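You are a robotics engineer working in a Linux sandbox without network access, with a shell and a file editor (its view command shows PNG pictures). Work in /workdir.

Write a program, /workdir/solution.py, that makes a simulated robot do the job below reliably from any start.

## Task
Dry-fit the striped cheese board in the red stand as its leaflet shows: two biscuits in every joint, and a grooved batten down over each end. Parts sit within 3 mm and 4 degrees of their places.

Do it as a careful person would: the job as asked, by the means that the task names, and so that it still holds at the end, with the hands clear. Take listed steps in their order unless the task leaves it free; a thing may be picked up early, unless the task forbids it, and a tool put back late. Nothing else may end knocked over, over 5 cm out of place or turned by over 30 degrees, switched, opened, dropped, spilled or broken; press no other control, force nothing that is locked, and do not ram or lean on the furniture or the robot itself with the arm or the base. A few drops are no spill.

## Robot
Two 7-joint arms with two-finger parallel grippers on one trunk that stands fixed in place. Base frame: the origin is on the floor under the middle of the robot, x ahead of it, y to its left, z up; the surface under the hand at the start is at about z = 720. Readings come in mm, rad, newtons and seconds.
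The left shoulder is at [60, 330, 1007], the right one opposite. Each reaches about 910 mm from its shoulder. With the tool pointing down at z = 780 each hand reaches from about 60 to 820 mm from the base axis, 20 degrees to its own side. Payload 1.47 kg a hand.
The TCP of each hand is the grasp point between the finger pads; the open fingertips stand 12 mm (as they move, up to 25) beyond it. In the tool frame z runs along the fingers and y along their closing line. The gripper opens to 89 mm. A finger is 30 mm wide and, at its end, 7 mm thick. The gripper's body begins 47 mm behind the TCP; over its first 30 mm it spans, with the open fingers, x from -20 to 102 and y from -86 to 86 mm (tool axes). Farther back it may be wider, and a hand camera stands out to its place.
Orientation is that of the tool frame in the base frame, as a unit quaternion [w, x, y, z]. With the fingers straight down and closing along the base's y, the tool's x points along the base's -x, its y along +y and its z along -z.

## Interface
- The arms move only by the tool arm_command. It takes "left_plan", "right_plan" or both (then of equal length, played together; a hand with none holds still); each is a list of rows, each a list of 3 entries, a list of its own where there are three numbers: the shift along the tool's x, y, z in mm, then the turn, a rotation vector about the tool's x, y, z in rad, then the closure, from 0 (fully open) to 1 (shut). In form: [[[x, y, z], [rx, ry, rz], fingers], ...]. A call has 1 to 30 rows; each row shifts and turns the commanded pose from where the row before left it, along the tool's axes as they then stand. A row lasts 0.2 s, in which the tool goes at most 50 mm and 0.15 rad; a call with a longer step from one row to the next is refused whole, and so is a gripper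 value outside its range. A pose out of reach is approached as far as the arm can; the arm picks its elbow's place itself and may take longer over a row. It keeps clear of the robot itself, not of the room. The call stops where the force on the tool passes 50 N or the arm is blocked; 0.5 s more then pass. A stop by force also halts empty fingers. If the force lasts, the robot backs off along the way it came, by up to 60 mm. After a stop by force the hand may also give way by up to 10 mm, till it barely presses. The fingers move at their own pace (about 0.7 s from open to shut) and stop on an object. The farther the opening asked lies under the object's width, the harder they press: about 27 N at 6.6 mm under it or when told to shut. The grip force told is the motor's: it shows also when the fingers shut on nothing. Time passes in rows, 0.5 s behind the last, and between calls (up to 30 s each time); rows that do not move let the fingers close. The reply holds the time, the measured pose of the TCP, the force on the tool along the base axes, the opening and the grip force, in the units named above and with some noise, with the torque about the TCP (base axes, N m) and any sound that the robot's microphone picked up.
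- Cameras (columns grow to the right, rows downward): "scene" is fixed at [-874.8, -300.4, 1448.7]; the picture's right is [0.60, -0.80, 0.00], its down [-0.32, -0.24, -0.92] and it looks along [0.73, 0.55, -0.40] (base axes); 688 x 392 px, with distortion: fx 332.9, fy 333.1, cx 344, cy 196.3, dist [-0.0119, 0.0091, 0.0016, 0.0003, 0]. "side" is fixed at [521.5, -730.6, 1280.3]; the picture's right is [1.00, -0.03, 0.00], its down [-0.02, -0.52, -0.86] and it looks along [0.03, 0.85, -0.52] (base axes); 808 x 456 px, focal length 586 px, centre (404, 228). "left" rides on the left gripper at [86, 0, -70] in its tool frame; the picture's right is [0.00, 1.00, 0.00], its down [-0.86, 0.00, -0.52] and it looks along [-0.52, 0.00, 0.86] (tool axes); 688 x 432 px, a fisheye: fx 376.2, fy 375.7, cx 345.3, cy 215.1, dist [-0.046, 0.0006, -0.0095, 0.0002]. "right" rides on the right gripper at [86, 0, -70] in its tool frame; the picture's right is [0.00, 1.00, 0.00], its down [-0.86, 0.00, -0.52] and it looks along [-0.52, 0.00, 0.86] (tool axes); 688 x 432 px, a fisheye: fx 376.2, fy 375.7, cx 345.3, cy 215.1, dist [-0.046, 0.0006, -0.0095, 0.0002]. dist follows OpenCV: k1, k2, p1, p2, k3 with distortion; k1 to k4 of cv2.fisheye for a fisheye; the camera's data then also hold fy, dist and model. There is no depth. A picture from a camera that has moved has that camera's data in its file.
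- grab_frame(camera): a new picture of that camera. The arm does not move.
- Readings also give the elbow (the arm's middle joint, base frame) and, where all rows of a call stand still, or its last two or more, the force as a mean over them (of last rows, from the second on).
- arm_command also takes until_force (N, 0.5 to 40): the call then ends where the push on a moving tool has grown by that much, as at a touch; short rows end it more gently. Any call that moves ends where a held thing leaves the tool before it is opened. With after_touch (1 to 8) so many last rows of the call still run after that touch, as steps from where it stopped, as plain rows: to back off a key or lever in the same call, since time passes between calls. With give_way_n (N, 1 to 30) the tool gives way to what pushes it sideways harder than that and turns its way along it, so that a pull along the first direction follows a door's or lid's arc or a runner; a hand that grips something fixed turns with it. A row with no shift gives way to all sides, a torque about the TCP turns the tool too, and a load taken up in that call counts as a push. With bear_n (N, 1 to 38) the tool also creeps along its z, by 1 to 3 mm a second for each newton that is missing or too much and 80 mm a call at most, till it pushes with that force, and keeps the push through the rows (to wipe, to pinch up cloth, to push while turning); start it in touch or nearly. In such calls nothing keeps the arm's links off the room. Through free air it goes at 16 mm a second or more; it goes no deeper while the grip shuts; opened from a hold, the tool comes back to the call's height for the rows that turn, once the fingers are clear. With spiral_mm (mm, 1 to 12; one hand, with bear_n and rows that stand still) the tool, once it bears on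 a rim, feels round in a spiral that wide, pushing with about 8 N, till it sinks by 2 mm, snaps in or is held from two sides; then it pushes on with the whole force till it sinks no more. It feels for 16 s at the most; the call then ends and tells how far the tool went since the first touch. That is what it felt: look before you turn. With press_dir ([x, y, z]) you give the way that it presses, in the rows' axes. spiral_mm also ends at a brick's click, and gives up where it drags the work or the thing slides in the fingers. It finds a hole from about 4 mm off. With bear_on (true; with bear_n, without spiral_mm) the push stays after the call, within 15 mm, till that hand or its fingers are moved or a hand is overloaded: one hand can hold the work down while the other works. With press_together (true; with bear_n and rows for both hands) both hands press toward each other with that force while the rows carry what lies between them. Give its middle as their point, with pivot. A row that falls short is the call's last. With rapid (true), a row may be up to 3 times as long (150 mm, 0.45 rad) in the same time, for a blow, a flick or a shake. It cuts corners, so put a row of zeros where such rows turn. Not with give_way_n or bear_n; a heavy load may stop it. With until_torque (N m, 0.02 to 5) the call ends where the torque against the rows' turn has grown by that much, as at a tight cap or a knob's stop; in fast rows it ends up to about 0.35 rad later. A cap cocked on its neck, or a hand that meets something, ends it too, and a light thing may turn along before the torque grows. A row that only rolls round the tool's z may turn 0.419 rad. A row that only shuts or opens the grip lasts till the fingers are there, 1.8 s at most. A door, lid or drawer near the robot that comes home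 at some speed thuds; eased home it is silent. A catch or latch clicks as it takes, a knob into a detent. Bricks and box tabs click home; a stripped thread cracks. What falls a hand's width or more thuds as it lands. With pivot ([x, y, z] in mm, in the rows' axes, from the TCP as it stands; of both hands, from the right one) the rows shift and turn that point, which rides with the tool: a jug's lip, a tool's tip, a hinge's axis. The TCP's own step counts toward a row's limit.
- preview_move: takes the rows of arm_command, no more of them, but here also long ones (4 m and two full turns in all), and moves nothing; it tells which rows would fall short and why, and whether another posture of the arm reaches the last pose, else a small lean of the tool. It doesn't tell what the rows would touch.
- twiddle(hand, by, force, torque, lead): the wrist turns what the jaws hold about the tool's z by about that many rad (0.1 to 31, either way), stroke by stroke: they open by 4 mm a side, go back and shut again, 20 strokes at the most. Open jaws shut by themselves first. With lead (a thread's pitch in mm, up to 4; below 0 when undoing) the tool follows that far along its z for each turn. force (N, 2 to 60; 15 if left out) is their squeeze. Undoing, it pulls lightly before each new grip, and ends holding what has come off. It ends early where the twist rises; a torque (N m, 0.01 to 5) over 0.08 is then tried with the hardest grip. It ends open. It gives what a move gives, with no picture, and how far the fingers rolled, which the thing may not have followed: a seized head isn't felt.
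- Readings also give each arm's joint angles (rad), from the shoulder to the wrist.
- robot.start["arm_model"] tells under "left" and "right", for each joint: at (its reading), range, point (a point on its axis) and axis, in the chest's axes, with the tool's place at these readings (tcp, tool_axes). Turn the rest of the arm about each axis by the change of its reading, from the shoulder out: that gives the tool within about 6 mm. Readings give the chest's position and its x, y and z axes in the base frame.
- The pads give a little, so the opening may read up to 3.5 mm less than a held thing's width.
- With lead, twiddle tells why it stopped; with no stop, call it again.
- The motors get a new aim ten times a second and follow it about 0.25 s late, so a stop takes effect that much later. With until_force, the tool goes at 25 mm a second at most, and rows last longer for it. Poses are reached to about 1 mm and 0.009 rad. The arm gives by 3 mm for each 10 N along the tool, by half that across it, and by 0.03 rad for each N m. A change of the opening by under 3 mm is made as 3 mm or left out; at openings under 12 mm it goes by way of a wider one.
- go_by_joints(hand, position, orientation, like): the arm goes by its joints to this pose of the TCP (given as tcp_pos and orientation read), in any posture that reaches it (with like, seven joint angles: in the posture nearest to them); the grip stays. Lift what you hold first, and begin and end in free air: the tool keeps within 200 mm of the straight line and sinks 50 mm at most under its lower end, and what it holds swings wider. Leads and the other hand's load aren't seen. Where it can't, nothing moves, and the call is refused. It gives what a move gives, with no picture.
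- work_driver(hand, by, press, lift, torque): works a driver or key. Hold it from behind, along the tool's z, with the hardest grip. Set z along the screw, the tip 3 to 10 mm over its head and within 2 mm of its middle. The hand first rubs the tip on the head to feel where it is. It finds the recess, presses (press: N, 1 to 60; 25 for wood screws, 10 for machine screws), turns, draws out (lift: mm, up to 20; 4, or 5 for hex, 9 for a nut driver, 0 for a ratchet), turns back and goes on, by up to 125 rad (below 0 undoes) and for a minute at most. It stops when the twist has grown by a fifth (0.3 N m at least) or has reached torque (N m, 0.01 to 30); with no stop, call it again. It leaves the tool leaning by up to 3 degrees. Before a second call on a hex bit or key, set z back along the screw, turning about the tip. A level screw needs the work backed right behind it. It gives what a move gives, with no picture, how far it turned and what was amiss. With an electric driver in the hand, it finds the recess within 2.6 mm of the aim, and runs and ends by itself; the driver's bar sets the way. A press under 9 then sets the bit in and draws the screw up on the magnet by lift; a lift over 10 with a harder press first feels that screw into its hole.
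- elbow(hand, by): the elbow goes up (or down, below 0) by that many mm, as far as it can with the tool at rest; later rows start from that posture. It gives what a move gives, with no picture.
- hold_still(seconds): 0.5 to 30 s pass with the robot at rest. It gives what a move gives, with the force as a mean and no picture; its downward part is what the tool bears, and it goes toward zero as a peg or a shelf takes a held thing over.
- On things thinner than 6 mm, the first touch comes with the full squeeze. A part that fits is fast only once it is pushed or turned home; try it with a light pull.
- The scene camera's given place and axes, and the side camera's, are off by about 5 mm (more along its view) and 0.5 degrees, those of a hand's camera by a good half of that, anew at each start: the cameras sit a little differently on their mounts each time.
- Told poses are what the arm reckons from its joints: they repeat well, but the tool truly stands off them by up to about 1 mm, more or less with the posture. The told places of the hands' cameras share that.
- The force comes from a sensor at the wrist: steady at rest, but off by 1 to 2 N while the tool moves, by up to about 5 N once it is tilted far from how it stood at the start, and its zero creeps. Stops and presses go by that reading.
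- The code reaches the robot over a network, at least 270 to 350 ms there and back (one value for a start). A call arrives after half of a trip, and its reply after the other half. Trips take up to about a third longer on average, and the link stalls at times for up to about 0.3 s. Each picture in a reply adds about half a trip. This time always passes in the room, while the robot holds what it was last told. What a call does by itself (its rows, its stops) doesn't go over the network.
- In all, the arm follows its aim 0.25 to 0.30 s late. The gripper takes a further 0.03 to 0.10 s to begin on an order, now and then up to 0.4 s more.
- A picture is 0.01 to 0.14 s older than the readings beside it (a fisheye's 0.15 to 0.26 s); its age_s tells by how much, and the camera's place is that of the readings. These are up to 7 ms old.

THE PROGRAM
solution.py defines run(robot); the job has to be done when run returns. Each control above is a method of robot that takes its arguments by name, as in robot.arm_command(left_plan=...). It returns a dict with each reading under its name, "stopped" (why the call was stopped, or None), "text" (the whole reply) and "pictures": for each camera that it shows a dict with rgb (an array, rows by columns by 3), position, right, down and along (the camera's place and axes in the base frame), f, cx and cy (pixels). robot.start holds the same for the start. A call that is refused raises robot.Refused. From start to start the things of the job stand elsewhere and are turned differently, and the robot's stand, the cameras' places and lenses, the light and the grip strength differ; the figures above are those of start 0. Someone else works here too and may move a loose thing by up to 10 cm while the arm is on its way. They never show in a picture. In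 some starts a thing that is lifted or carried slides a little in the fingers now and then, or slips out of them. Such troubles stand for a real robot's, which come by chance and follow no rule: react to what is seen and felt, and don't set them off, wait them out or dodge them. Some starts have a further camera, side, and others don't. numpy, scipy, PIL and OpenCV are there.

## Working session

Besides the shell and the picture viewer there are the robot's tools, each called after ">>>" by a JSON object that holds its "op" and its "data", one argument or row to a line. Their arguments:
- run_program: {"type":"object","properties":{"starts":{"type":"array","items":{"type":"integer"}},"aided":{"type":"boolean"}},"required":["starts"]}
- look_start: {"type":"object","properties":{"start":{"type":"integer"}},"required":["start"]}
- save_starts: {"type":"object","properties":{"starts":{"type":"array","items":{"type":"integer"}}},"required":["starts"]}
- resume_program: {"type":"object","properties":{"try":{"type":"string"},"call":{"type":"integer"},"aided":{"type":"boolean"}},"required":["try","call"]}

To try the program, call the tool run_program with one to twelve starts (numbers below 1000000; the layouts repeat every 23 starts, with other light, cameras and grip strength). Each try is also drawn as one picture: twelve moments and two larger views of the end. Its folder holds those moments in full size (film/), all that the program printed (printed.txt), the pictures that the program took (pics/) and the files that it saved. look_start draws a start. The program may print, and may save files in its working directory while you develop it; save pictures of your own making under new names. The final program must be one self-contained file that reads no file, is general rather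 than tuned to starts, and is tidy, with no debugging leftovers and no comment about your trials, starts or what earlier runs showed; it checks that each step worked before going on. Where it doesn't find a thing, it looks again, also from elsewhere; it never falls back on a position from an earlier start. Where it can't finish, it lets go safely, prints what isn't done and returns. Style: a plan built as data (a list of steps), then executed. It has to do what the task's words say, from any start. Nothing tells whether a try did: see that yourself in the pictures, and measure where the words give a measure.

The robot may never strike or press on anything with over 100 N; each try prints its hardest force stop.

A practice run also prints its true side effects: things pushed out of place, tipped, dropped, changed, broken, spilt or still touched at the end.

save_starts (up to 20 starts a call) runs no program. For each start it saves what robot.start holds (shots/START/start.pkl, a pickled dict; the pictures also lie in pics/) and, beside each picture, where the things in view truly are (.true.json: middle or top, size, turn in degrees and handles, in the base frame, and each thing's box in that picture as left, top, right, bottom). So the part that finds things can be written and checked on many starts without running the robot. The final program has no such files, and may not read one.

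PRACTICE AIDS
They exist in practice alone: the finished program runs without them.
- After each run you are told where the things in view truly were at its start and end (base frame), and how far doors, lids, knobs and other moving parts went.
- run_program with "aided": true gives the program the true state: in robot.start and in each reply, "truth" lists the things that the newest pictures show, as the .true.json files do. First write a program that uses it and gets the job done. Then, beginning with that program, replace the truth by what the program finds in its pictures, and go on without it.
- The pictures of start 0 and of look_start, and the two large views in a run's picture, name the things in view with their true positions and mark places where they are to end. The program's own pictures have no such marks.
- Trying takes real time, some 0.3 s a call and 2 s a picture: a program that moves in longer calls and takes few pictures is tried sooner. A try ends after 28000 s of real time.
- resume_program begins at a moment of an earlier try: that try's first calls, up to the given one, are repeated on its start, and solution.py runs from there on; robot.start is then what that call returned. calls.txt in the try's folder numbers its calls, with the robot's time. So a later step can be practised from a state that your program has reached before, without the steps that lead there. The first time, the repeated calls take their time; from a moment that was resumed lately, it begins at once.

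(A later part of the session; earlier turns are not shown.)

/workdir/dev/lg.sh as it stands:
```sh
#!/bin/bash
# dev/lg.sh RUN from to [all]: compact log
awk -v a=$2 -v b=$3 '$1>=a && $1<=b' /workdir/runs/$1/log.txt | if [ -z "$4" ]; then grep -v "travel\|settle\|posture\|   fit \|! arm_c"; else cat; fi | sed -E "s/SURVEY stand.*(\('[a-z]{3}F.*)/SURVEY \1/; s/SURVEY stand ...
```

>>> {"op": "run_program", "data": {
  "starts": [25,27,29,35,39,44,45,47,48,50]
}}

```text
start 25: the program ran to its end; ended at 636 s after 340 calls; force stops 0; side effects: none; picture: runs/030_start25/film.png
truly, at the start (base frame, mm): tongued walnut stave middle [573.0, 128.0, 737.0], turned -39.0 degrees; tongued maple stave middle [609.0, 459.0, 737.0], turned 2.0 degrees; tongued cherry stave middle [609.0, 309.0, 737.0], turned -176.0 degrees; tongued maple stave middle [811.0, 144.0, 737.0], turned -62.0 degrees; tongued walnut stave middle [698.0, 386.0, 737.0], turned 19.0 degrees; oval beech biscuit middle [549.0, -96.0, 737.0], turned -90.0 degrees; oval beech biscuit middle [593.0, -96.0, 737.0], turned -90.0 degrees; oval beech biscuit middle [637.0, -96.0, 737.0], turned -90.0 degrees; oval beech biscuit middle [681.0, -96.0, 737.0], turned -90.0 degrees; oval beech biscuit middle [549.0, -184.0, 737.0], turned -90.0 degrees; oval beech biscuit middle [593.0, -184.0, 737.0], turned -90.0 degrees; oval beech biscuit middle [637.0, -184.0, 737.0], turned -90.0 degrees; oval beech biscuit middle [681.0, -184.0, 737.0], turned -90.0 degrees; grooved oak batten middle [730.0, -210.0, 811.0], turned -90.0 degrees; grooved oak batten middle [800.0, -210.0, 811.0], turned -90.0 degrees; brown mailer left inner wall middle [625.0, -504.0, 721.0], turned to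 0.0 degrees (shut 90.0, open 0.0)
truly, at the end (base frame, mm): tongued walnut stave middle [725.0, 99.0, 745.0], turned -90.0 degrees; tongued maple stave middle [726.0, 98.0, 847.0], turned -90.0 degrees; tongued cherry stave middle [726.0, 99.0, 813.0], turned 90.0 degrees; tongued maple stave middle [725.0, 99.0, 779.0], turned -90.0 degrees; tongued walnut stave middle [726.0, 98.0, 881.0], turned -91.0 degrees; oval beech biscuit middle [725.0, 52.0, 864.0], turned -91.0 degrees; oval beech biscuit middle [725.0, 51.0, 829.0], turned -90.0 degrees; oval beech biscuit middle [725.0, 51.0, 795.0], turned -90.0 degrees; oval beech biscuit middle [725.0, 52.0, 761.0], turned -90.0 degrees; oval beech biscuit middle [726.0, 147.0, 829.0], turned -91.0 degrees; oval beech biscuit middle [726.0, 147.0, 795.0], turned -90.0 degrees; oval beech biscuit middle [725.0, 148.0, 761.0], turned -90.0 degrees; grooved oak batten middle [725.0, -5.0, 813.0], turned -90.0 degrees; grooved oak batten middle [726.0, 203.0, 813.0], turned 89.0 degrees; brown mailer left inner wall middle [625.0, -504.0, 721.0], turned to 0.0 degrees (shut 90.0, open 0.0); brown mailer left wall top middle [625.0, -530.0, 721.0], turned to -0.0 degrees (shut 90.0, open 0.0)
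truly, parts that move: brown mailer left inner wall turns from 90 (shut) to 0 (open) degrees: 0 at the start, 0 to 0 on the way, 0 at the end; brown mailer left wall top turns from 90 (shut) to 0 (open) degrees: -0 at the start, -0 to -0 on the way, -0 at the end
The board is dry-fitted.
calls 340 t 636.3

start 27: the program ran to its end; ended at 646 s after 344 calls; force stops 0; side effects: none; picture: runs/030_start27/film.png
truly, at the start (base frame, mm): tongued walnut stave middle [576.0, 293.0, 737.0], turned 123.0 degrees; tongued maple stave middle [741.0, 461.0, 737.0], turned 11.0 degrees; tongued cherry stave middle [770.0, 293.0, 737.0], turned -24.0 degrees; tongued maple stave middle [572.0, 70.0, 737.0], turned -64.0 degrees; tongued walnut stave middle [685.0, 407.0, 737.0], turned 0.0 degrees; oval beech biscuit middle [549.0, -96.0, 737.0], turned -90.0 degrees; oval beech biscuit middle [593.0, -96.0, 737.0], turned -90.0 degrees; oval beech biscuit middle [637.0, -96.0, 737.0], turned -90.0 degrees; oval beech biscuit middle [681.0, -96.0, 737.0], turned -90.0 degrees; oval beech biscuit middle [549.0, -184.0, 737.0], turned -90.0 degrees; oval beech biscuit middle [593.0, -184.0, 737.0], turned -90.0 degrees; oval beech biscuit middle [637.0, -184.0, 737.0], turned -90.0 degrees; oval beech biscuit middle [681.0, -184.0, 737.0], turned -90.0 degrees; grooved oak batten middle [730.0, -210.0, 811.0], turned -90.0 degrees; grooved oak batten middle [800.0, -210.0, 811.0], turned -90.0 degrees
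truly, at the end (base frame, mm): tongued walnut stave middle [725.0, 101.0, 745.0], turned 90.0 degrees; tongued maple stave middle [725.0, 101.0, 779.0], turned -90.0 degrees; tongued cherry stave middle [726.0, 101.0, 813.0], turned -90.0 degrees; tongued maple stave middle [726.0, 100.0, 847.0], turned -90.0 degrees; tongued walnut stave middle [726.0, 100.0, 881.0], turned -90.0 degrees; oval beech biscuit middle [726.0, 52.0, 863.0], turned -90.0 degrees; oval beech biscuit middle [726.0, 53.0, 829.0], turned -90.0 degrees; oval beech biscuit middle [725.0, 52.0, 795.0], turned -90.0 degrees; oval beech biscuit middle [726.0, 148.0, 863.0], turned -90.0 degrees; oval beech biscuit middle [726.0, 149.0, 829.0], turned -90.0 degrees; oval beech biscuit middle [726.0, 148.0, 795.0], turned -90.0 degrees; oval beech biscuit middle [725.0, 148.0, 761.0], turned -90.0 degrees; grooved oak batten middle [725.0, -3.0, 813.0], turned -90.0 degrees; grooved oak batten middle [725.0, 204.0, 813.0], turned 90.0 degrees; brown mailer left inner wall middle [625.0, -504.0, 721.0], turned to 0.0 degrees (shut 90.0, open 0.0); brown mailer left wall top middle [625.0, -530.0, 721.0], turned to -0.0 degrees (shut 90.0, open 0.0)
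truly, parts that move: brown mailer left inner wall turns from 90 (shut) to 0 (open) degrees: 0 at the start, 0 to 0 on the way, 0 at the end; brown mailer left wall top turns from 90 (shut) to 0 (open) degrees: -0 at the start, -0 to -0 on the way, -0 at the end
fit left batten: the batten has left the right hand
The board is dry-fitted.
calls 344 t 645.7

start 29: the program ran to its end; ended at 921 s after 441 calls; force stops 0; side effects: none; picture: runs/030_start29/film.png
truly, at the start (base frame, mm): tongued walnut stave middle [706.0, 269.0, 737.0], turned -3.0 degrees; tongued maple stave middle [603.0, 357.0, 737.0], turned -3.0 degrees; tongued cherry stave middle [807.0, 41.0, 737.0], turned 102.0 degrees; tongued maple stave middle [632.0, 137.0, 737.0], turned 71.0 degrees; tongued walnut stave middle [685.0, 313.0, 737.0], turned 3.0 degrees; oval beech biscuit middle [549.0, -196.0, 737.0], turned -90.0 degrees; oval beech biscuit middle [593.0, -196.0, 737.0], turned -90.0 degrees; oval beech biscuit middle [637.0, -196.0, 737.0], turned -90.0 degrees; oval beech biscuit middle [681.0, -196.0, 737.0], turned -90.0 degrees; oval beech biscuit middle [549.0, -284.0, 737.0], turned -90.0 degrees; oval beech biscuit middle [593.0, -284.0, 737.0], turned -90.0 degrees; oval beech biscuit middle [637.0, -284.0, 737.0], turned -90.0 degrees; oval beech biscuit middle [681.0, -284.0, 737.0], turned -90.0 degrees; grooved oak batten middle [730.0, -310.0, 811.0], turned -90.0 degrees; grooved oak batten middle [800.0, -310.0, 811.0], turned -90.0 degrees; brown mailer left inner wall middle [625.0, -604.0, 721.0], turned to 0.0 degrees (shut 90.0, open 0.0)
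truly, at the end (base frame, mm): tongued walnut stave middle [725.0, 1.0, 745.0], turned -90.0 degrees; tongued maple stave middle [725.0, 0.0, 847.0], turned -90.0 degrees; tongued cherry stave middle [725.0, 1.0, 813.0], turned 90.0 degrees; tongued maple stave middle [725.0, 1.0, 779.0], turned 90.0 degrees; tongued walnut stave middle [725.0, 0.0, 881.0], turned -90.0 degrees; grooved oak batten middle [725.0, -103.0, 813.0], turned -90.0 degrees; grooved oak batten middle [725.0, 104.0, 813.0], turned 90.0 degrees; brown mailer left inner wall middle [625.0, -604.0, 721.0], turned to 0.0 degrees (shut 90.0, open 0.0); brown mailer left wall top middle [625.0, -630.0, 721.0], turned to -0.0 degrees (shut 90.0, open 0.0); brown mailer left outer wall middle [625.0, -657.0, 721.0], turned to -0.0 degrees (shut 90.0, open 0.0); brown mailer left front ear middle [551.0, -663.0, 721.0], turned to -0.0 degrees (shut 90.0, open 0.0); brown mailer left back ear middle [699.0, -663.0, 721.0], turned to 0.0 degrees (shut 90.0, open 0.0); brown mailer left lid wing middle [776.0, -676.0, 721.0], turned to 0.0 degrees (shut 90.0, open 0.0); brown mailer front wall middle [550.0, -770.0, 721.0], turned to 0.0 degrees (shut 90.0, open 0.0); brown mailer middle [625.0, -770.0, 721.0], turned -90.0 degrees; mailer leaflet middle [982.0, -460.0, 853.0], turned -90.0 degrees
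truly, parts that move: brown mailer left inner wall turns from 90 (shut) to 0 (open) degrees: 0 at the start, 0 to 0 on the way, 0 at the end; brown mailer left wall top turns from 90 (shut) to 0 (open) degrees: -0 at the start, -0 to -0 on the way, -0 at the end; brown mailer left outer wall turns from 90 (shut) to 0 (open) degrees: -0 at the start, -0 to -0 on the way, -0 at the end; brown mailer left front ear turns from 90 (shut) to 0 (open) degrees: -0 at the start, -0 to -0 on the way, -0 at the end; brown mailer left back ear turns from 90 (shut) to 0 (open) degrees: 0 at the start, 0 to 0 on the way, 0 at the end; brown mailer left lid wing turns from 90 (shut) to 0 (open) degrees: 0 at the start, 0 to 0 on the way, 0 at the end; brown mailer front wall turns from 90 (shut) to 0 (open) degrees: 0 at the start, 0 to 0 on the way, 0 at the end
fit right biscuit of joint 3: the biscuit has left the right hand
fit right batten: the batten has slid in the fingers
fit right batten: the batten has left the right hand
fit left batten: the batten has slid in the fingers
The board is dry-fitted.
calls 441 t 920.8

start 35: the program ran to its end; ended at 658 s after 340 calls; force stops 0; side effects: none; picture: runs/030_start35/film.png
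truly, at the start (base frame, mm): tongued walnut stave middle [610.0, 97.0, 737.0], turned 78.0 degrees; tongued maple stave middle [690.0, 356.0, 737.0], turned -5.0 degrees; tongued cherry stave middle [759.0, 156.0, 737.0], turned -171.0 degrees; tongued maple stave middle [722.0, 249.0, 737.0], turned -10.0 degrees; tongued walnut stave middle [695.0, 301.0, 737.0], turned -1.0 degrees; oval beech biscuit middle [549.0, -196.0, 737.0], turned -90.0 degrees; oval beech biscuit middle [593.0, -196.0, 737.0], turned -90.0 degrees; oval beech biscuit middle [637.0, -196.0, 737.0], turned -90.0 degrees; oval beech biscuit middle [681.0, -196.0, 737.0], turned -90.0 degrees; oval beech biscuit middle [549.0, -284.0, 737.0], turned -90.0 degrees; oval beech biscuit middle [593.0, -284.0, 737.0], turned -90.0 degrees; oval beech biscuit middle [637.0, -284.0, 737.0], turned -90.0 degrees; oval beech biscuit middle [681.0, -284.0, 737.0], turned -90.0 degrees; grooved oak batten middle [730.0, -310.0, 811.0], turned -90.0 degrees; grooved oak batten middle [800.0, -310.0, 811.0], turned -90.0 degrees
truly, at the end (base frame, mm): tongued walnut stave middle [725.0, 1.0, 745.0], turned 90.0 degrees; tongued maple stave middle [725.0, 1.0, 847.0], turned -90.0 degrees; tongued cherry stave middle [725.0, 1.0, 813.0], turned 90.0 degrees; tongued maple stave middle [725.0, 1.0, 779.0], turned -90.0 degrees; tongued walnut stave middle [725.0, 0.0, 881.0], turned -90.0 degrees; grooved oak batten middle [725.0, -102.0, 813.0], turned -91.0 degrees; grooved oak batten middle [725.0, 104.0, 813.0], turned 90.0 degrees; brown mailer left inner wall middle [625.0, -604.0, 721.0], turned to 0.0 degrees (shut 90.0, open 0.0); brown mailer left wall top middle [625.0, -630.0,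 721.0], turned to -0.0 degrees (shut 90.0, open 0.0); brown mailer left outer wall middle [625.0, -657.0, 721.0], turned to -0.0 degrees (shut 90.0, open 0.0); brown mailer left front ear middle [551.0, -663.0, 721.0], turned to -0.0 degrees (shut 90.0, open 0.0); brown mailer left back ear middle [699.0, -663.0, 721.0], turned to 0.0 degrees (shut 90.0, open 0.0); brown mailer left lid wing middle [776.0, -676.0, 721.0], turned to 0.0 degrees (shut 90.0, open 0.0); brown mailer front wall middle [550.0, -770.0, 721.0], turned to 0.0 degrees (shut 90.0, open 0.0); brown mailer middle [625.0, -770.0, 721.0], turned -90.0 degrees; mailer leaflet middle [982.0, -460.0, 853.0], turned -90.0 degrees
truly, parts that move: brown mailer left inner wall turns from 90 (shut) to 0 (open) degrees: 0 at the start, 0 to 0 on the way, 0 at the end; brown mailer front wall turns from 90 (shut) to 0 (open) degrees: 0 at the start, 0 to 0 on the way, 0 at the end; brown mailer left wall top turns from 90 (shut) to 0 (open) degrees: -0 at the start, -0 to -0 on the way, -0 at the end; brown mailer left outer wall turns from 90 (shut) to 0 (open) degrees: -0 at the start, -0 to -0 on the way, -0 at the end; brown mailer left front ear turns from 90 (shut) to 0 (open) degrees: -0 at the start, -0 to -0 on the way, -0 at the end; brown mailer left back ear turns from 90 (shut) to 0 (open) degrees: 0 at the start, 0 to 0 on the way, 0 at the end; brown mailer left lid wing turns from 90 (shut) to 0 (open) degrees: 0 at the start, 0 to 0 on the way, 0 at the end
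The board is dry-fitted.
calls 340 t 657.7

start 39: the program ran to its end; ended at 631 s after 337 calls; force stops 0; side effects: none; picture: runs/030_start39/film.png
truly, at the start (base frame, mm): tongued walnut stave middle [652.0, 370.0, 737.0], turned 2.0 degrees; tongued maple stave middle [795.0, 466.0, 737.0], turned 10.0 degrees; tongued cherry stave middle [663.0, 219.0, 737.0], turned -117.0 degrees; tongued maple stave middle [558.0, 215.0, 737.0], turned -101.0 degrees; tongued walnut stave middle [685.0, 407.0, 737.0], turned 0.0 degrees; oval beech biscuit middle [549.0, -96.0, 737.0], turned -90.0 degrees; oval beech biscuit middle [593.0, -96.0, 737.0], turned -90.0 degrees; oval beech biscuit middle [637.0, -96.0, 737.0], turned -90.0 degrees; oval beech biscuit middle [681.0, -96.0, 737.0], turned -90.0 degrees; oval beech biscuit middle [549.0, -184.0, 737.0], turned -90.0 degrees; oval beech biscuit middle [593.0, -184.0, 737.0], turned -90.0 degrees; oval beech biscuit middle [637.0, -184.0, 737.0], turned -90.0 degrees; oval beech biscuit middle [681.0, -184.0, 737.0], turned -90.0 degrees; grooved oak batten middle [730.0, -210.0, 811.0], turned -90.0 degrees; grooved oak batten middle [800.0, -210.0, 811.0], turned -90.0 degrees
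truly, at the end (base frame, mm): tongued walnut stave middle [725.0, 101.0, 745.0], turned -90.0 degrees; tongued maple stave middle [725.0, 101.0, 779.0], turned -90.0 degrees; tongued cherry stave middle [725.0, 100.0, 813.0], turned 90.0 degrees; tongued maple stave middle [725.0, 100.0, 847.0], turned -90.0 degrees; tongued walnut stave middle [725.0, 100.0, 881.0], turned -90.0 degrees; grooved oak batten middle [725.0, -3.0, 813.0], turned -90.0 degrees; grooved oak batten middle [725.0, 204.0, 813.0], turned 91.0 degrees; brown mailer left inner wall middle [625.0, -504.0, 721.0], turned to 0.0 degrees (shut 90.0, open 0.0); brown mailer left wall top middle [625.0, -530.0, 721.0], turned to -0.0 degrees (shut 90.0, open 0.0); brown mailer left front ear middle [551.0, -563.0, 721.0], turned to -0.0 degrees (shut 90.0, open 0.0); brown mailer left outer wall middle [625.0, -557.0, 721.0], turned to -0.0 degrees (shut 90.0, open 0.0); brown mailer left back ear middle [699.0, -563.0, 721.0], turned to 0.0 degrees (shut 90.0, open 0.0); brown mailer front wall middle [550.0, -670.0, 721.0], turned to 0.0 degrees (shut 90.0, open 0.0); brown mailer middle [625.0, -670.0, 721.0], turned -90.0 degrees; brown mailer left lid wing middle [776.0, -576.0, 721.0], turned to 0.0 degrees (shut 90.0, open 0.0); brown mailer back wall middle [701.0, -670.0, 721.0], turned to -0.0 degrees (shut 90.0, open 0.0)
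truly, parts that move: brown mailer left inner wall turns from 90 (shut) to 0 (open) degrees: 0 at the start, 0 to 0 on the way, 0 at the end; brown mailer left wall top turns from 90 (shut) to 0 (open) degrees: -0 at the start, -0 to -0 on the way, -0 at the end; brown mailer left front ear turns from 90 (shut) to 0 (open) degrees: -0 at the start, -0 to -0 on the way, -0 at the end; brown mailer left outer wall turns from 90 (shut) to 0 (open) degrees: -0 at the start, -0 to -0 on the way, -0 at the end; brown mailer left back ear turns from 90 (shut) to 0 (open) degrees: 0 at the start, 0 to 0 on the way, 0 at the end; brown mailer front wall turns from 90 (shut) to 0 (open) degrees: 0 at the start, 0 to 0 on the way, 0 at the end; brown mailer left lid wing turns from 90 (shut) to 0 (open) degrees: 0 at the start, 0 to 0 on the way, 0 at the end; brown mailer back wall turns from 90 (shut) to 0 (open) degrees: -0 at the start, -0 to -0 on the way, -0 at the end
The board is dry-fitted.
calls 337 t 630.5

start 44: the program ran to its end; ended at 633 s after 319 calls; force stops 0; side effects: none; picture: runs/030_start44/film.png
truly, at the start (base frame, mm): tongued walnut stave middle [599.0, 275.0, 737.0], turned -30.0 degrees; tongued maple stave middle [736.0, 398.0, 737.0], turned -4.0 degrees; tongued cherry stave middle [814.0, 10.0, 737.0], turned 62.0 degrees; tongued maple stave middle [600.0, 104.0, 737.0], turned -130.0 degrees; tongued walnut stave middle [685.0, 357.0, 737.0], turned 0.0 degrees; oval beech biscuit middle [549.0, -146.0, 737.0], turned -90.0 degrees; oval beech biscuit middle [593.0, -146.0, 737.0], turned -90.0 degrees; oval beech biscuit middle [637.0, -146.0, 737.0], turned -90.0 degrees; oval beech biscuit middle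 [681.0, -146.0, 737.0], turned -90.0 degrees; oval beech biscuit middle [549.0, -234.0, 737.0], turned -90.0 degrees; oval beech biscuit middle [593.0, -234.0, 737.0], turned -90.0 degrees; oval beech biscuit middle [637.0, -234.0, 737.0], turned -90.0 degrees; oval beech biscuit middle [681.0, -234.0, 737.0], turned -90.0 degrees; grooved oak batten middle [730.0, -260.0, 811.0], turned -90.0 degrees; grooved oak batten middle [800.0, -260.0, 811.0], turned -90.0 degrees
truly, at the end (base frame, mm): tongued walnut stave middle [725.0, 51.0, 745.0], turned -90.0 degrees; tongued maple stave middle [725.0, 50.0, 779.0], turned -90.0 degrees; tongued cherry stave middle [725.0, 51.0, 813.0], turned 90.0 degrees; tongued maple stave middle [725.0, 51.0, 847.0], turned -90.0 degrees; tongued walnut stave middle [725.0, 50.0, 881.0], turned -90.0 degrees; grooved oak batten middle [725.0, -53.0, 813.0], turned -90.0 degrees; grooved oak batten middle [725.0, 154.0, 813.0], turned 89.0 degrees; brown mailer left inner wall middle [625.0, -554.0, 721.0], turned to 0.0 degrees (shut 90.0, open 0.0); brown mailer left wall top middle [625.0, -580.0, 721.0], turned to -0.0 degrees (shut 90.0, open 0.0); brown mailer left front ear middle [551.0, -613.0, 721.0], turned to -0.0 degrees (shut 90.0, open 0.0); brown mailer left outer wall middle [625.0, -607.0, 721.0], turned to -0.0 degrees (shut 90.0, open 0.0); brown mailer left back ear middle [699.0, -613.0, 721.0], turned to 0.0 degrees (shut 90.0, open 0.0); brown mailer left lid wing middle [776.0, -626.0, 721.0], turned to 0.0 degrees (shut 90.0, open 0.0); brown mailer front wall middle [550.0, -720.0, 721.0], turned to 0.0 degrees (shut 90.0, open 0.0); brown mailer middle [625.0, -720.0, 721.0], turned -90.0 degrees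; brown mailer back wall middle [701.0, -720.0, 721.0], turned to -0.0 degrees (shut 90.0, open 0.0)
truly, parts that move: brown mailer left inner wall turns from 90 (shut) to 0 (open) degrees: 0 at the start, 0 to 0 on the way, 0 at the end; brown mailer left wall top turns from 90 (shut) to 0 (open) degrees: -0 at the start, -0 to -0 on the way, -0 at the end; brown mailer left front ear turns from 90 (shut) to 0 (open) degrees: -0 at the start, -0 to -0 on the way, -0 at the end; brown mailer left outer wall turns from 90 (shut) to 0 (open) degrees: -0 at the start, -0 to -0 on the way, -0 at the end; brown mailer left back ear turns from 90 (shut) to 0 (open) degrees: 0 at the start, 0 to 0 on the way, 0 at the end; brown mailer left lid wing turns from 90 (shut) to 0 (open) degrees: 0 at the start, 0 to 0 on the way, 0 at the end; brown mailer front wall turns from 90 (shut) to 0 (open) degrees: 0 at the start, 0 to 0 on the way, 0 at the end; brown mailer back wall turns from 90 (shut) to 0 (open) degrees: -0 at the start, -0 to -0 on the way, -0 at the end
The board is dry-fitted.
calls 319 t 633.0

start 45: the program ran to its end; ended at 768 s after 395 calls; force stops 0; side effects: none; picture: runs/030_start45/film.png
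truly, at the start (base frame, mm): tongued walnut stave middle [698.0, 172.0, 737.0], turned -1.0 degrees; tongued maple stave middle [754.0, 305.0, 737.0], turned 5.0 degrees; tongued cherry stave middle [803.0, -142.0, 737.0], turned 103.0 degrees; tongued maple stave middle [646.0, 118.0, 737.0], turned -172.0 degrees; tongued walnut stave middle [603.0, 231.0, 737.0], turned -14.0 degrees; oval beech biscuit middle [549.0, -246.0, 737.0], turned -90.0 degrees; oval beech biscuit middle [593.0, -246.0, 737.0], turned -90.0 degrees; oval beech biscuit middle [637.0, -246.0, 737.0], turned -90.0 degrees; oval beech biscuit middle [681.0, -246.0, 737.0], turned -90.0 degrees; oval beech biscuit middle [549.0, -334.0, 737.0], turned -90.0 degrees; oval beech biscuit middle [593.0, -334.0, 737.0], turned -90.0 degrees; oval beech biscuit middle [637.0, -334.0, 737.0], turned -90.0 degrees; oval beech biscuit middle [681.0, -334.0, 737.0], turned -90.0 degrees; grooved oak batten middle [730.0, -360.0, 811.0], turned -90.0 degrees; grooved oak batten middle [800.0, -360.0, 811.0], turned -90.0 degrees
truly, at the end (base frame, mm): tongued walnut stave middle [725.0, -50.0, 745.0], turned -90.0 degrees; tongued maple stave middle [725.0, -50.0, 779.0], turned -90.0 degrees; tongued cherry stave middle [725.0, -50.0, 813.0], turned 90.0 degrees; tongued maple stave middle [725.0, -50.0, 847.0], turned 90.0 degrees; tongued walnut stave middle [725.0, -50.0, 881.0], turned -90.0 degrees; oval beech biscuit middle [726.0, -98.0, 863.0], turned -90.0 degrees; oval beech biscuit middle [726.0, -98.0, 829.0], turned -90.0 degrees; oval beech biscuit middle [725.0, -1.0, 795.0], turned -90.0 degrees; oval beech biscuit middle [725.0, -1.0, 761.0], turned 90.0 degrees; oval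 beech biscuit middle [725.0, -3.0, 863.0], turned -90.0 degrees; oval beech biscuit middle [725.0, -2.0, 829.0], turned -90.0 degrees; oval beech biscuit middle [725.0, -97.0, 795.0], turned -90.0 degrees; oval beech biscuit middle [725.0, -97.0, 761.0], turned 90.0 degrees; grooved oak batten middle [725.0, -153.0, 813.0], turned -90.0 degrees; grooved oak batten middle [725.0, 54.0, 813.0], turned 90.0 degrees; brown mailer left inner wall middle [625.0, -654.0, 721.0], turned to 0.0 degrees (shut 90.0, open 0.0)
truly, parts that move: brown mailer left inner wall turns from 90 (shut) to 0 (open) degrees: 0 at the start, 0 to 0 on the way, 0 at the end
fit left batten: the batten has left the right hand
fit left batten: no batten is to be seen
fit left batten: no batten is to be seen
The board is dry-fitted.
calls 394 t 767.8

start 47: the program ran to its end; ended at 620 s after 330 calls; force stops 0; side effects: none; picture: runs/030_start47/film.png
truly, at the start (base frame, mm): tongued walnut stave middle [799.0, 2.0, 737.0], turned 96.0 degrees; tongued maple stave middle [618.0, 210.0, 737.0], turned 177.0 degrees; tongued cherry stave middle [594.0, -41.0, 737.0], turned -108.0 degrees; tongued maple stave middle [505.0, -53.0, 737.0], turned -95.0 degrees; tongued walnut stave middle [764.0, 288.0, 737.0], turned 12.0 degrees; oval beech biscuit middle [549.0, -246.0, 737.0], turned -90.0 degrees; oval beech biscuit middle [593.0, -246.0, 737.0], turned -90.0 degrees; oval beech biscuit middle [637.0, -246.0, 737.0], turned -90.0 degrees; oval beech biscuit middle [681.0, -246.0, 737.0], turned -90.0 degrees; oval beech biscuit middle [549.0, -334.0, 737.0], turned -90.0 degrees; oval beech biscuit middle [593.0, -334.0, 737.0], turned -90.0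 degrees; oval beech biscuit middle [637.0, -334.0, 737.0], turned -90.0 degrees; oval beech biscuit middle [681.0, -334.0, 737.0], turned -90.0 degrees; grooved oak batten middle [730.0, -360.0, 811.0], turned -90.0 degrees; grooved oak batten middle [800.0, -360.0, 811.0], turned -90.0 degrees; brown mailer left inner wall middle [625.0, -654.0, 721.0], turned to 0.0 degrees (shut 90.0, open 0.0)
truly, at the end (base frame, mm): tongued walnut stave middle [725.0, -50.0, 745.0], turned 90.0 degrees; tongued maple stave middle [725.0, -50.0, 779.0], turned 90.0 degrees; tongued cherry stave middle [725.0, -50.0, 813.0], turned -90.0 degrees; tongued maple stave middle [725.0, -50.0, 847.0], turned -90.0 degrees; tongued walnut stave middle [725.0, -50.0, 881.0], turned -90.0 degrees; grooved oak batten middle [725.0, -153.0, 813.0], turned -90.0 degrees; grooved oak batten middle [725.0, 54.0, 813.0], turned 90.0 degrees; brown mailer left inner wall middle [625.0, -654.0, 721.0], turned to 0.0 degrees (shut 90.0, open 0.0); brown mailer left wall top middle [625.0, -680.0, 721.0], turned to -0.0 degrees (shut 90.0, open 0.0); brown mailer left outer wall middle [625.0, -707.0, 721.0], turned to -0.0 degrees (shut 90.0, open 0.0); brown mailer left front ear middle [551.0, -713.0, 721.0], turned to -0.0 degrees (shut 90.0, open 0.0); brown mailer left back ear middle [699.0, -713.0, 721.0], turned to 0.0 degrees (shut 90.0, open 0.0); brown mailer left lid wing middle [776.0, -726.0, 721.0], turned to 0.0 degrees (shut 90.0, open 0.0)
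truly, parts that move: brown mailer left inner wall turns from 90 (shut) to 0 (open) degrees: 0 at the start, 0 to 0 on the way, 0 at the end; brown mailer left wall top turns from 90 (shut) to 0 (open) degrees: -0 at the start, -0 to -0 on the way, -0 at the end; brown mailer left outer wall turns from 90 (shut) to 0 (open) degrees: -0 at the start, -0 to -0 on the way, -0 at the end; brown mailer left back ear turns from 90 (shut) to 0 (open) degrees: 0 at the start, 0 to 0 on the way, 0 at the end; brown mailer left lid wing turns from 90 (shut) to 0 (open) degrees: 0 at the start, 0 to 0 on the way, 0 at the end; brown mailer left front ear turns from 90 (shut) to 0 (open) degrees: -0 at the start, -0 to -0 on the way, -0 at the end
The board is dry-fitted.
calls 330 t 620.1

start 48: the program ran to its end; ended at 612 s after 313 calls; force stops 0; side effects: none; picture: runs/030_start48/film.png
truly, at the start (base frame, mm): tongued walnut stave middle [573.0, 128.0, 737.0], turned -39.0 degrees; tongued maple stave middle [609.0, 459.0, 737.0], turned 2.0 degrees; tongued cherry stave middle [609.0, 309.0, 737.0], turned -176.0 degrees; tongued maple stave middle [811.0, 144.0, 737.0], turned -62.0 degrees; tongued walnut stave middle [698.0, 386.0, 737.0], turned 19.0 degrees; oval beech biscuit middle [549.0, -96.0, 737.0], turned -90.0 degrees; oval beech biscuit middle [593.0, -96.0, 737.0], turned -90.0 degrees; oval beech biscuit middle [637.0, -96.0, 737.0], turned -90.0 degrees; oval beech biscuit middle [681.0, -96.0, 737.0], turned -90.0 degrees; oval beech biscuit middle [549.0, -184.0, 737.0], turned -90.0 degrees; oval beech biscuit middle [593.0, -184.0, 737.0], turned -90.0 degrees; oval beech biscuit middle [637.0, -184.0,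 737.0], turned -90.0 degrees; oval beech biscuit middle [681.0, -184.0, 737.0], turned -90.0 degrees; grooved oak batten middle [730.0, -210.0, 811.0], turned -90.0 degrees; grooved oak batten middle [800.0, -210.0, 811.0], turned -90.0 degrees; brown mailer left inner wall middle [625.0, -504.0, 721.0], turned to 0.0 degrees (shut 90.0, open 0.0)
truly, at the end (base frame, mm): tongued walnut stave middle [725.0, 101.0, 745.0], turned -90.0 degrees; tongued maple stave middle [725.0, 101.0, 847.0], turned -90.0 degrees; tongued cherry stave middle [725.0, 101.0, 813.0], turned 90.0 degrees; tongued maple stave middle [725.0, 101.0, 779.0], turned -90.0 degrees; tongued walnut stave middle [726.0, 101.0, 881.0], turned -90.0 degrees; oval beech biscuit middle [726.0, 53.0, 863.0], turned -90.0 degrees; oval beech biscuit middle [725.0, 53.0, 829.0], turned -90.0 degrees; oval beech biscuit middle [725.0, 54.0, 796.0], turned -90.0 degrees; oval beech biscuit middle [725.0, 52.0, 761.0], turned -90.0 degrees; oval beech biscuit middle [725.0, 149.0, 863.0], turned -90.0 degrees; oval beech biscuit middle [725.0, 149.0, 829.0], turned -90.0 degrees; oval beech biscuit middle [725.0, 150.0, 795.0], turned -90.0 degrees; oval beech biscuit middle [725.0, 149.0, 761.0], turned -90.0 degrees; grooved oak batten middle [725.0, -2.0, 813.0], turned -90.0 degrees; grooved oak batten middle [725.0, 204.0, 813.0], turned 90.0 degrees; brown mailer left inner wall middle [625.0, -504.0, 721.0], turned to 0.0 degrees (shut 90.0, open 0.0)
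truly, parts that move: brown mailer left inner wall turns from 90 (shut) to 0 (open) degrees: 0 at the start, 0 to 0 on the way, 0 at the end
The board is dry-fitted.
calls 313 t 612.1

start 50: the program ran to its end; ended at 578 s after 311 calls; force stops 0; side effects: none; picture: runs/030_start50/film.png
truly, at the start (base frame, mm): tongued walnut stave middle [576.0, 293.0, 737.0], turned 123.0 degrees; tongued maple stave middle [741.0, 461.0, 737.0], turned 11.0 degrees; tongued cherry stave middle [770.0, 293.0, 737.0], turned -24.0 degrees; tongued maple stave middle [572.0, 70.0, 737.0], turned -64.0 degrees; tongued walnut stave middle [685.0, 407.0, 737.0], turned 0.0 degrees; oval beech biscuit middle [549.0, -96.0, 737.0], turned -90.0 degrees; oval beech biscuit middle [593.0, -96.0, 737.0], turned -90.0 degrees; oval beech biscuit middle [637.0, -96.0, 737.0], turned -90.0 degrees; oval beech biscuit middle [681.0, -96.0, 737.0], turned -90.0 degrees; oval beech biscuit middle [549.0, -184.0, 737.0], turned -90.0 degrees; oval beech biscuit middle [593.0, -184.0, 737.0], turned -90.0 degrees; oval beech biscuit middle [637.0, -184.0, 737.0], turned -90.0 degrees; oval beech biscuit middle [681.0, -184.0, 737.0], turned -90.0 degrees; grooved oak batten middle [730.0, -210.0, 811.0], turned -90.0 degrees; grooved oak batten middle [800.0, -210.0, 811.0], turned -90.0 degrees
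truly, at the end (base frame, mm): tongued walnut stave middle [725.0, 100.0, 745.0], turned 90.0 degrees; tongued maple stave middle [726.0, 100.0, 779.0], turned -90.0 degrees; tongued cherry stave middle [726.0, 99.0, 813.0], turned -90.0 degrees; tongued maple stave middle [726.0, 99.0, 847.0], turned -90.0 degrees; tongued walnut stave middle [726.0, 99.0, 881.0], turned -90.0 degrees; grooved oak batten middle [726.0, -4.0, 813.0], turned -90.0 degrees; grooved oak batten middle [725.0, 203.0, 813.0], turned 91.0 degrees; brown mailer left inner wall middle [625.0, -504.0, 721.0], turned to 0.0 degrees (shut 90.0, open 0.0); brown mailer left wall top middle [625.0, -530.0, 721.0], turned to -0.0 degrees (shut 90.0, open 0.0); brown mailer left front ear middle [551.0, -563.0, 721.0], turned to -0.0 degrees (shut 90.0, open 0.0); brown mailer left outer wall middle [625.0, -557.0, 721.0], turned to -0.0 degrees (shut 90.0, open 0.0); brown mailer left back ear middle [699.0, -563.0, 721.0], turned to 0.0 degrees (shut 90.0, open 0.0); brown mailer front wall middle [550.0, -670.0, 721.0], turned to 0.0 degrees (shut 90.0, open 0.0); brown mailer middle [625.0, -670.0, 721.0], turned -90.0 degrees; brown mailer left lid wing middle [776.0, -576.0, 721.0], turned to 0.0 degrees (shut 90.0, open 0.0); brown mailer back wall middle [701.0, -670.0, 721.0], turned to -0.0 degrees (shut 90.0, open 0.0)
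truly, parts that move: brown mailer left inner wall turns from 90 (shut) to 0 (open) degrees: 0 at the start, 0 to 0 on the way, 0 at the end; brown mailer left wall top turns from 90 (shut) to 0 (open) degrees: -0 at the start, -0 to -0 on the way, -0 at the end; brown mailer left front ear turns from 90 (shut) to 0 (open) degrees: -0 at the start, -0 to -0 on the way, -0 at the end; brown mailer left outer wall turns from 90 (shut) to 0 (open) degrees: -0 at the start, -0 to -0 on the way, -0 at the end; brown mailer left back ear turns from 90 (shut) to 0 (open) degrees: 0 at the start, 0 to 0 on the way, 0 at the end; brown mailer front wall turns from 90 (shut) to 0 (open) degrees: 0 at the start, 0 to 0 on the way, 0 at the end; brown mailer left lid wing turns from 90 (shut) to 0 (open) degrees: 0 at the start, 0 to 0 on the way, 0 at the end; brown mailer back wall turns from 90 (shut) to 0 (open) degrees: -0 at the start, -0 to -0 on the way, -0 at the end
The board is dry-fitted.
calls 311 t 577.9
```

```bash
cd /workdir; cat dev/lh.sh; grep -n "STEP\|MISHAP\|RECOVER\|SURVEY\|find \|STUDIED\|PUTBACK\|  take\|!" runs/030_start45/log.txt | sed -n '/left batten/,$p' | cut -c1-230
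```

```text
#!/bin/bash
# very compact log
W=${W:-140} /workdir/dev/lg.sh "$@" | grep -v "find\|sharp\|STEP\|feel\|RECOVER\|lower\|check\| aim\|shut w\|PUTBACK\|SURVEY$" | sed -E 's/^ ?([0-9]+) [0-9.]+ /\1 /; s/MISHAP in /!/; s/\. / /g; s/\[ /[/g; s/-0\.0/0/g; s/0\.0,/0,/g; s/grooved |slotted walnut |plain walnut //'
315: 275  510.1 STEP left batten
332: 279  517.6   take batten [ 799.7 -361.5  811. ] yaw 90.2 right tilt 0
335: 282  523.2    ! arm_command {} stopped in row 3 (right hand): the held thing left the tool; the comma []
336: 282  523.2    MISHAP in play the batten has left the right hand
337: 282  523.2 RECOVER right [ 790.7 -362.5  940. ] az0 pi0 le25 w 0.0
346: 303  559.7    find batten [ 899.5 -358.2  811.9] like 0.55
347: 303  559.7 SURVEY stand [724.6 -50.1 730. ] 90.1 []
348: 303  559.7 STEP left batten
349: 303  559.7    MISHAP in fit no batten is to be seen
350: 303  559.7 RECOVER right [ 519.6 -249.5  980.5] az0 pi0 le30 w 88.7
359: 322  598.8    find batten [ 902.2 -359.2  808.6] like 0.54
360: 322  598.8 SURVEY stand [724.6 -50.1 730. ] 90.1 []
361: 322  598.8 STEP left batten
362: 322  598.8    MISHAP in fit no batten is to be seen
363: 322  598.8 RECOVER right [ 519.3 -249.9  980.8] az0 pi0 le30 w 88.7
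372: 341  639.1    find batten [ 902.4 -361.2  806.8] like 0.66
373: 341  639.1 SURVEY stand [724.6 -50.1 730. ] 90.1 [('batF', [902.0, -361.0, 807.0], -115)]
374: 341  639.1 STEP left batten
379: 349  659.0    find batten [ 911.7 -359.1  810.1] like 0.78
397: 349  659.0   STUDIED batten [ 912.  -359.3  813.8] up[-0.01, 0.83, 0.56] yaw90
399: 351  668.0   take batten [ 912.  -359.3  813.8] yaw 90.2 right tilt 0
```

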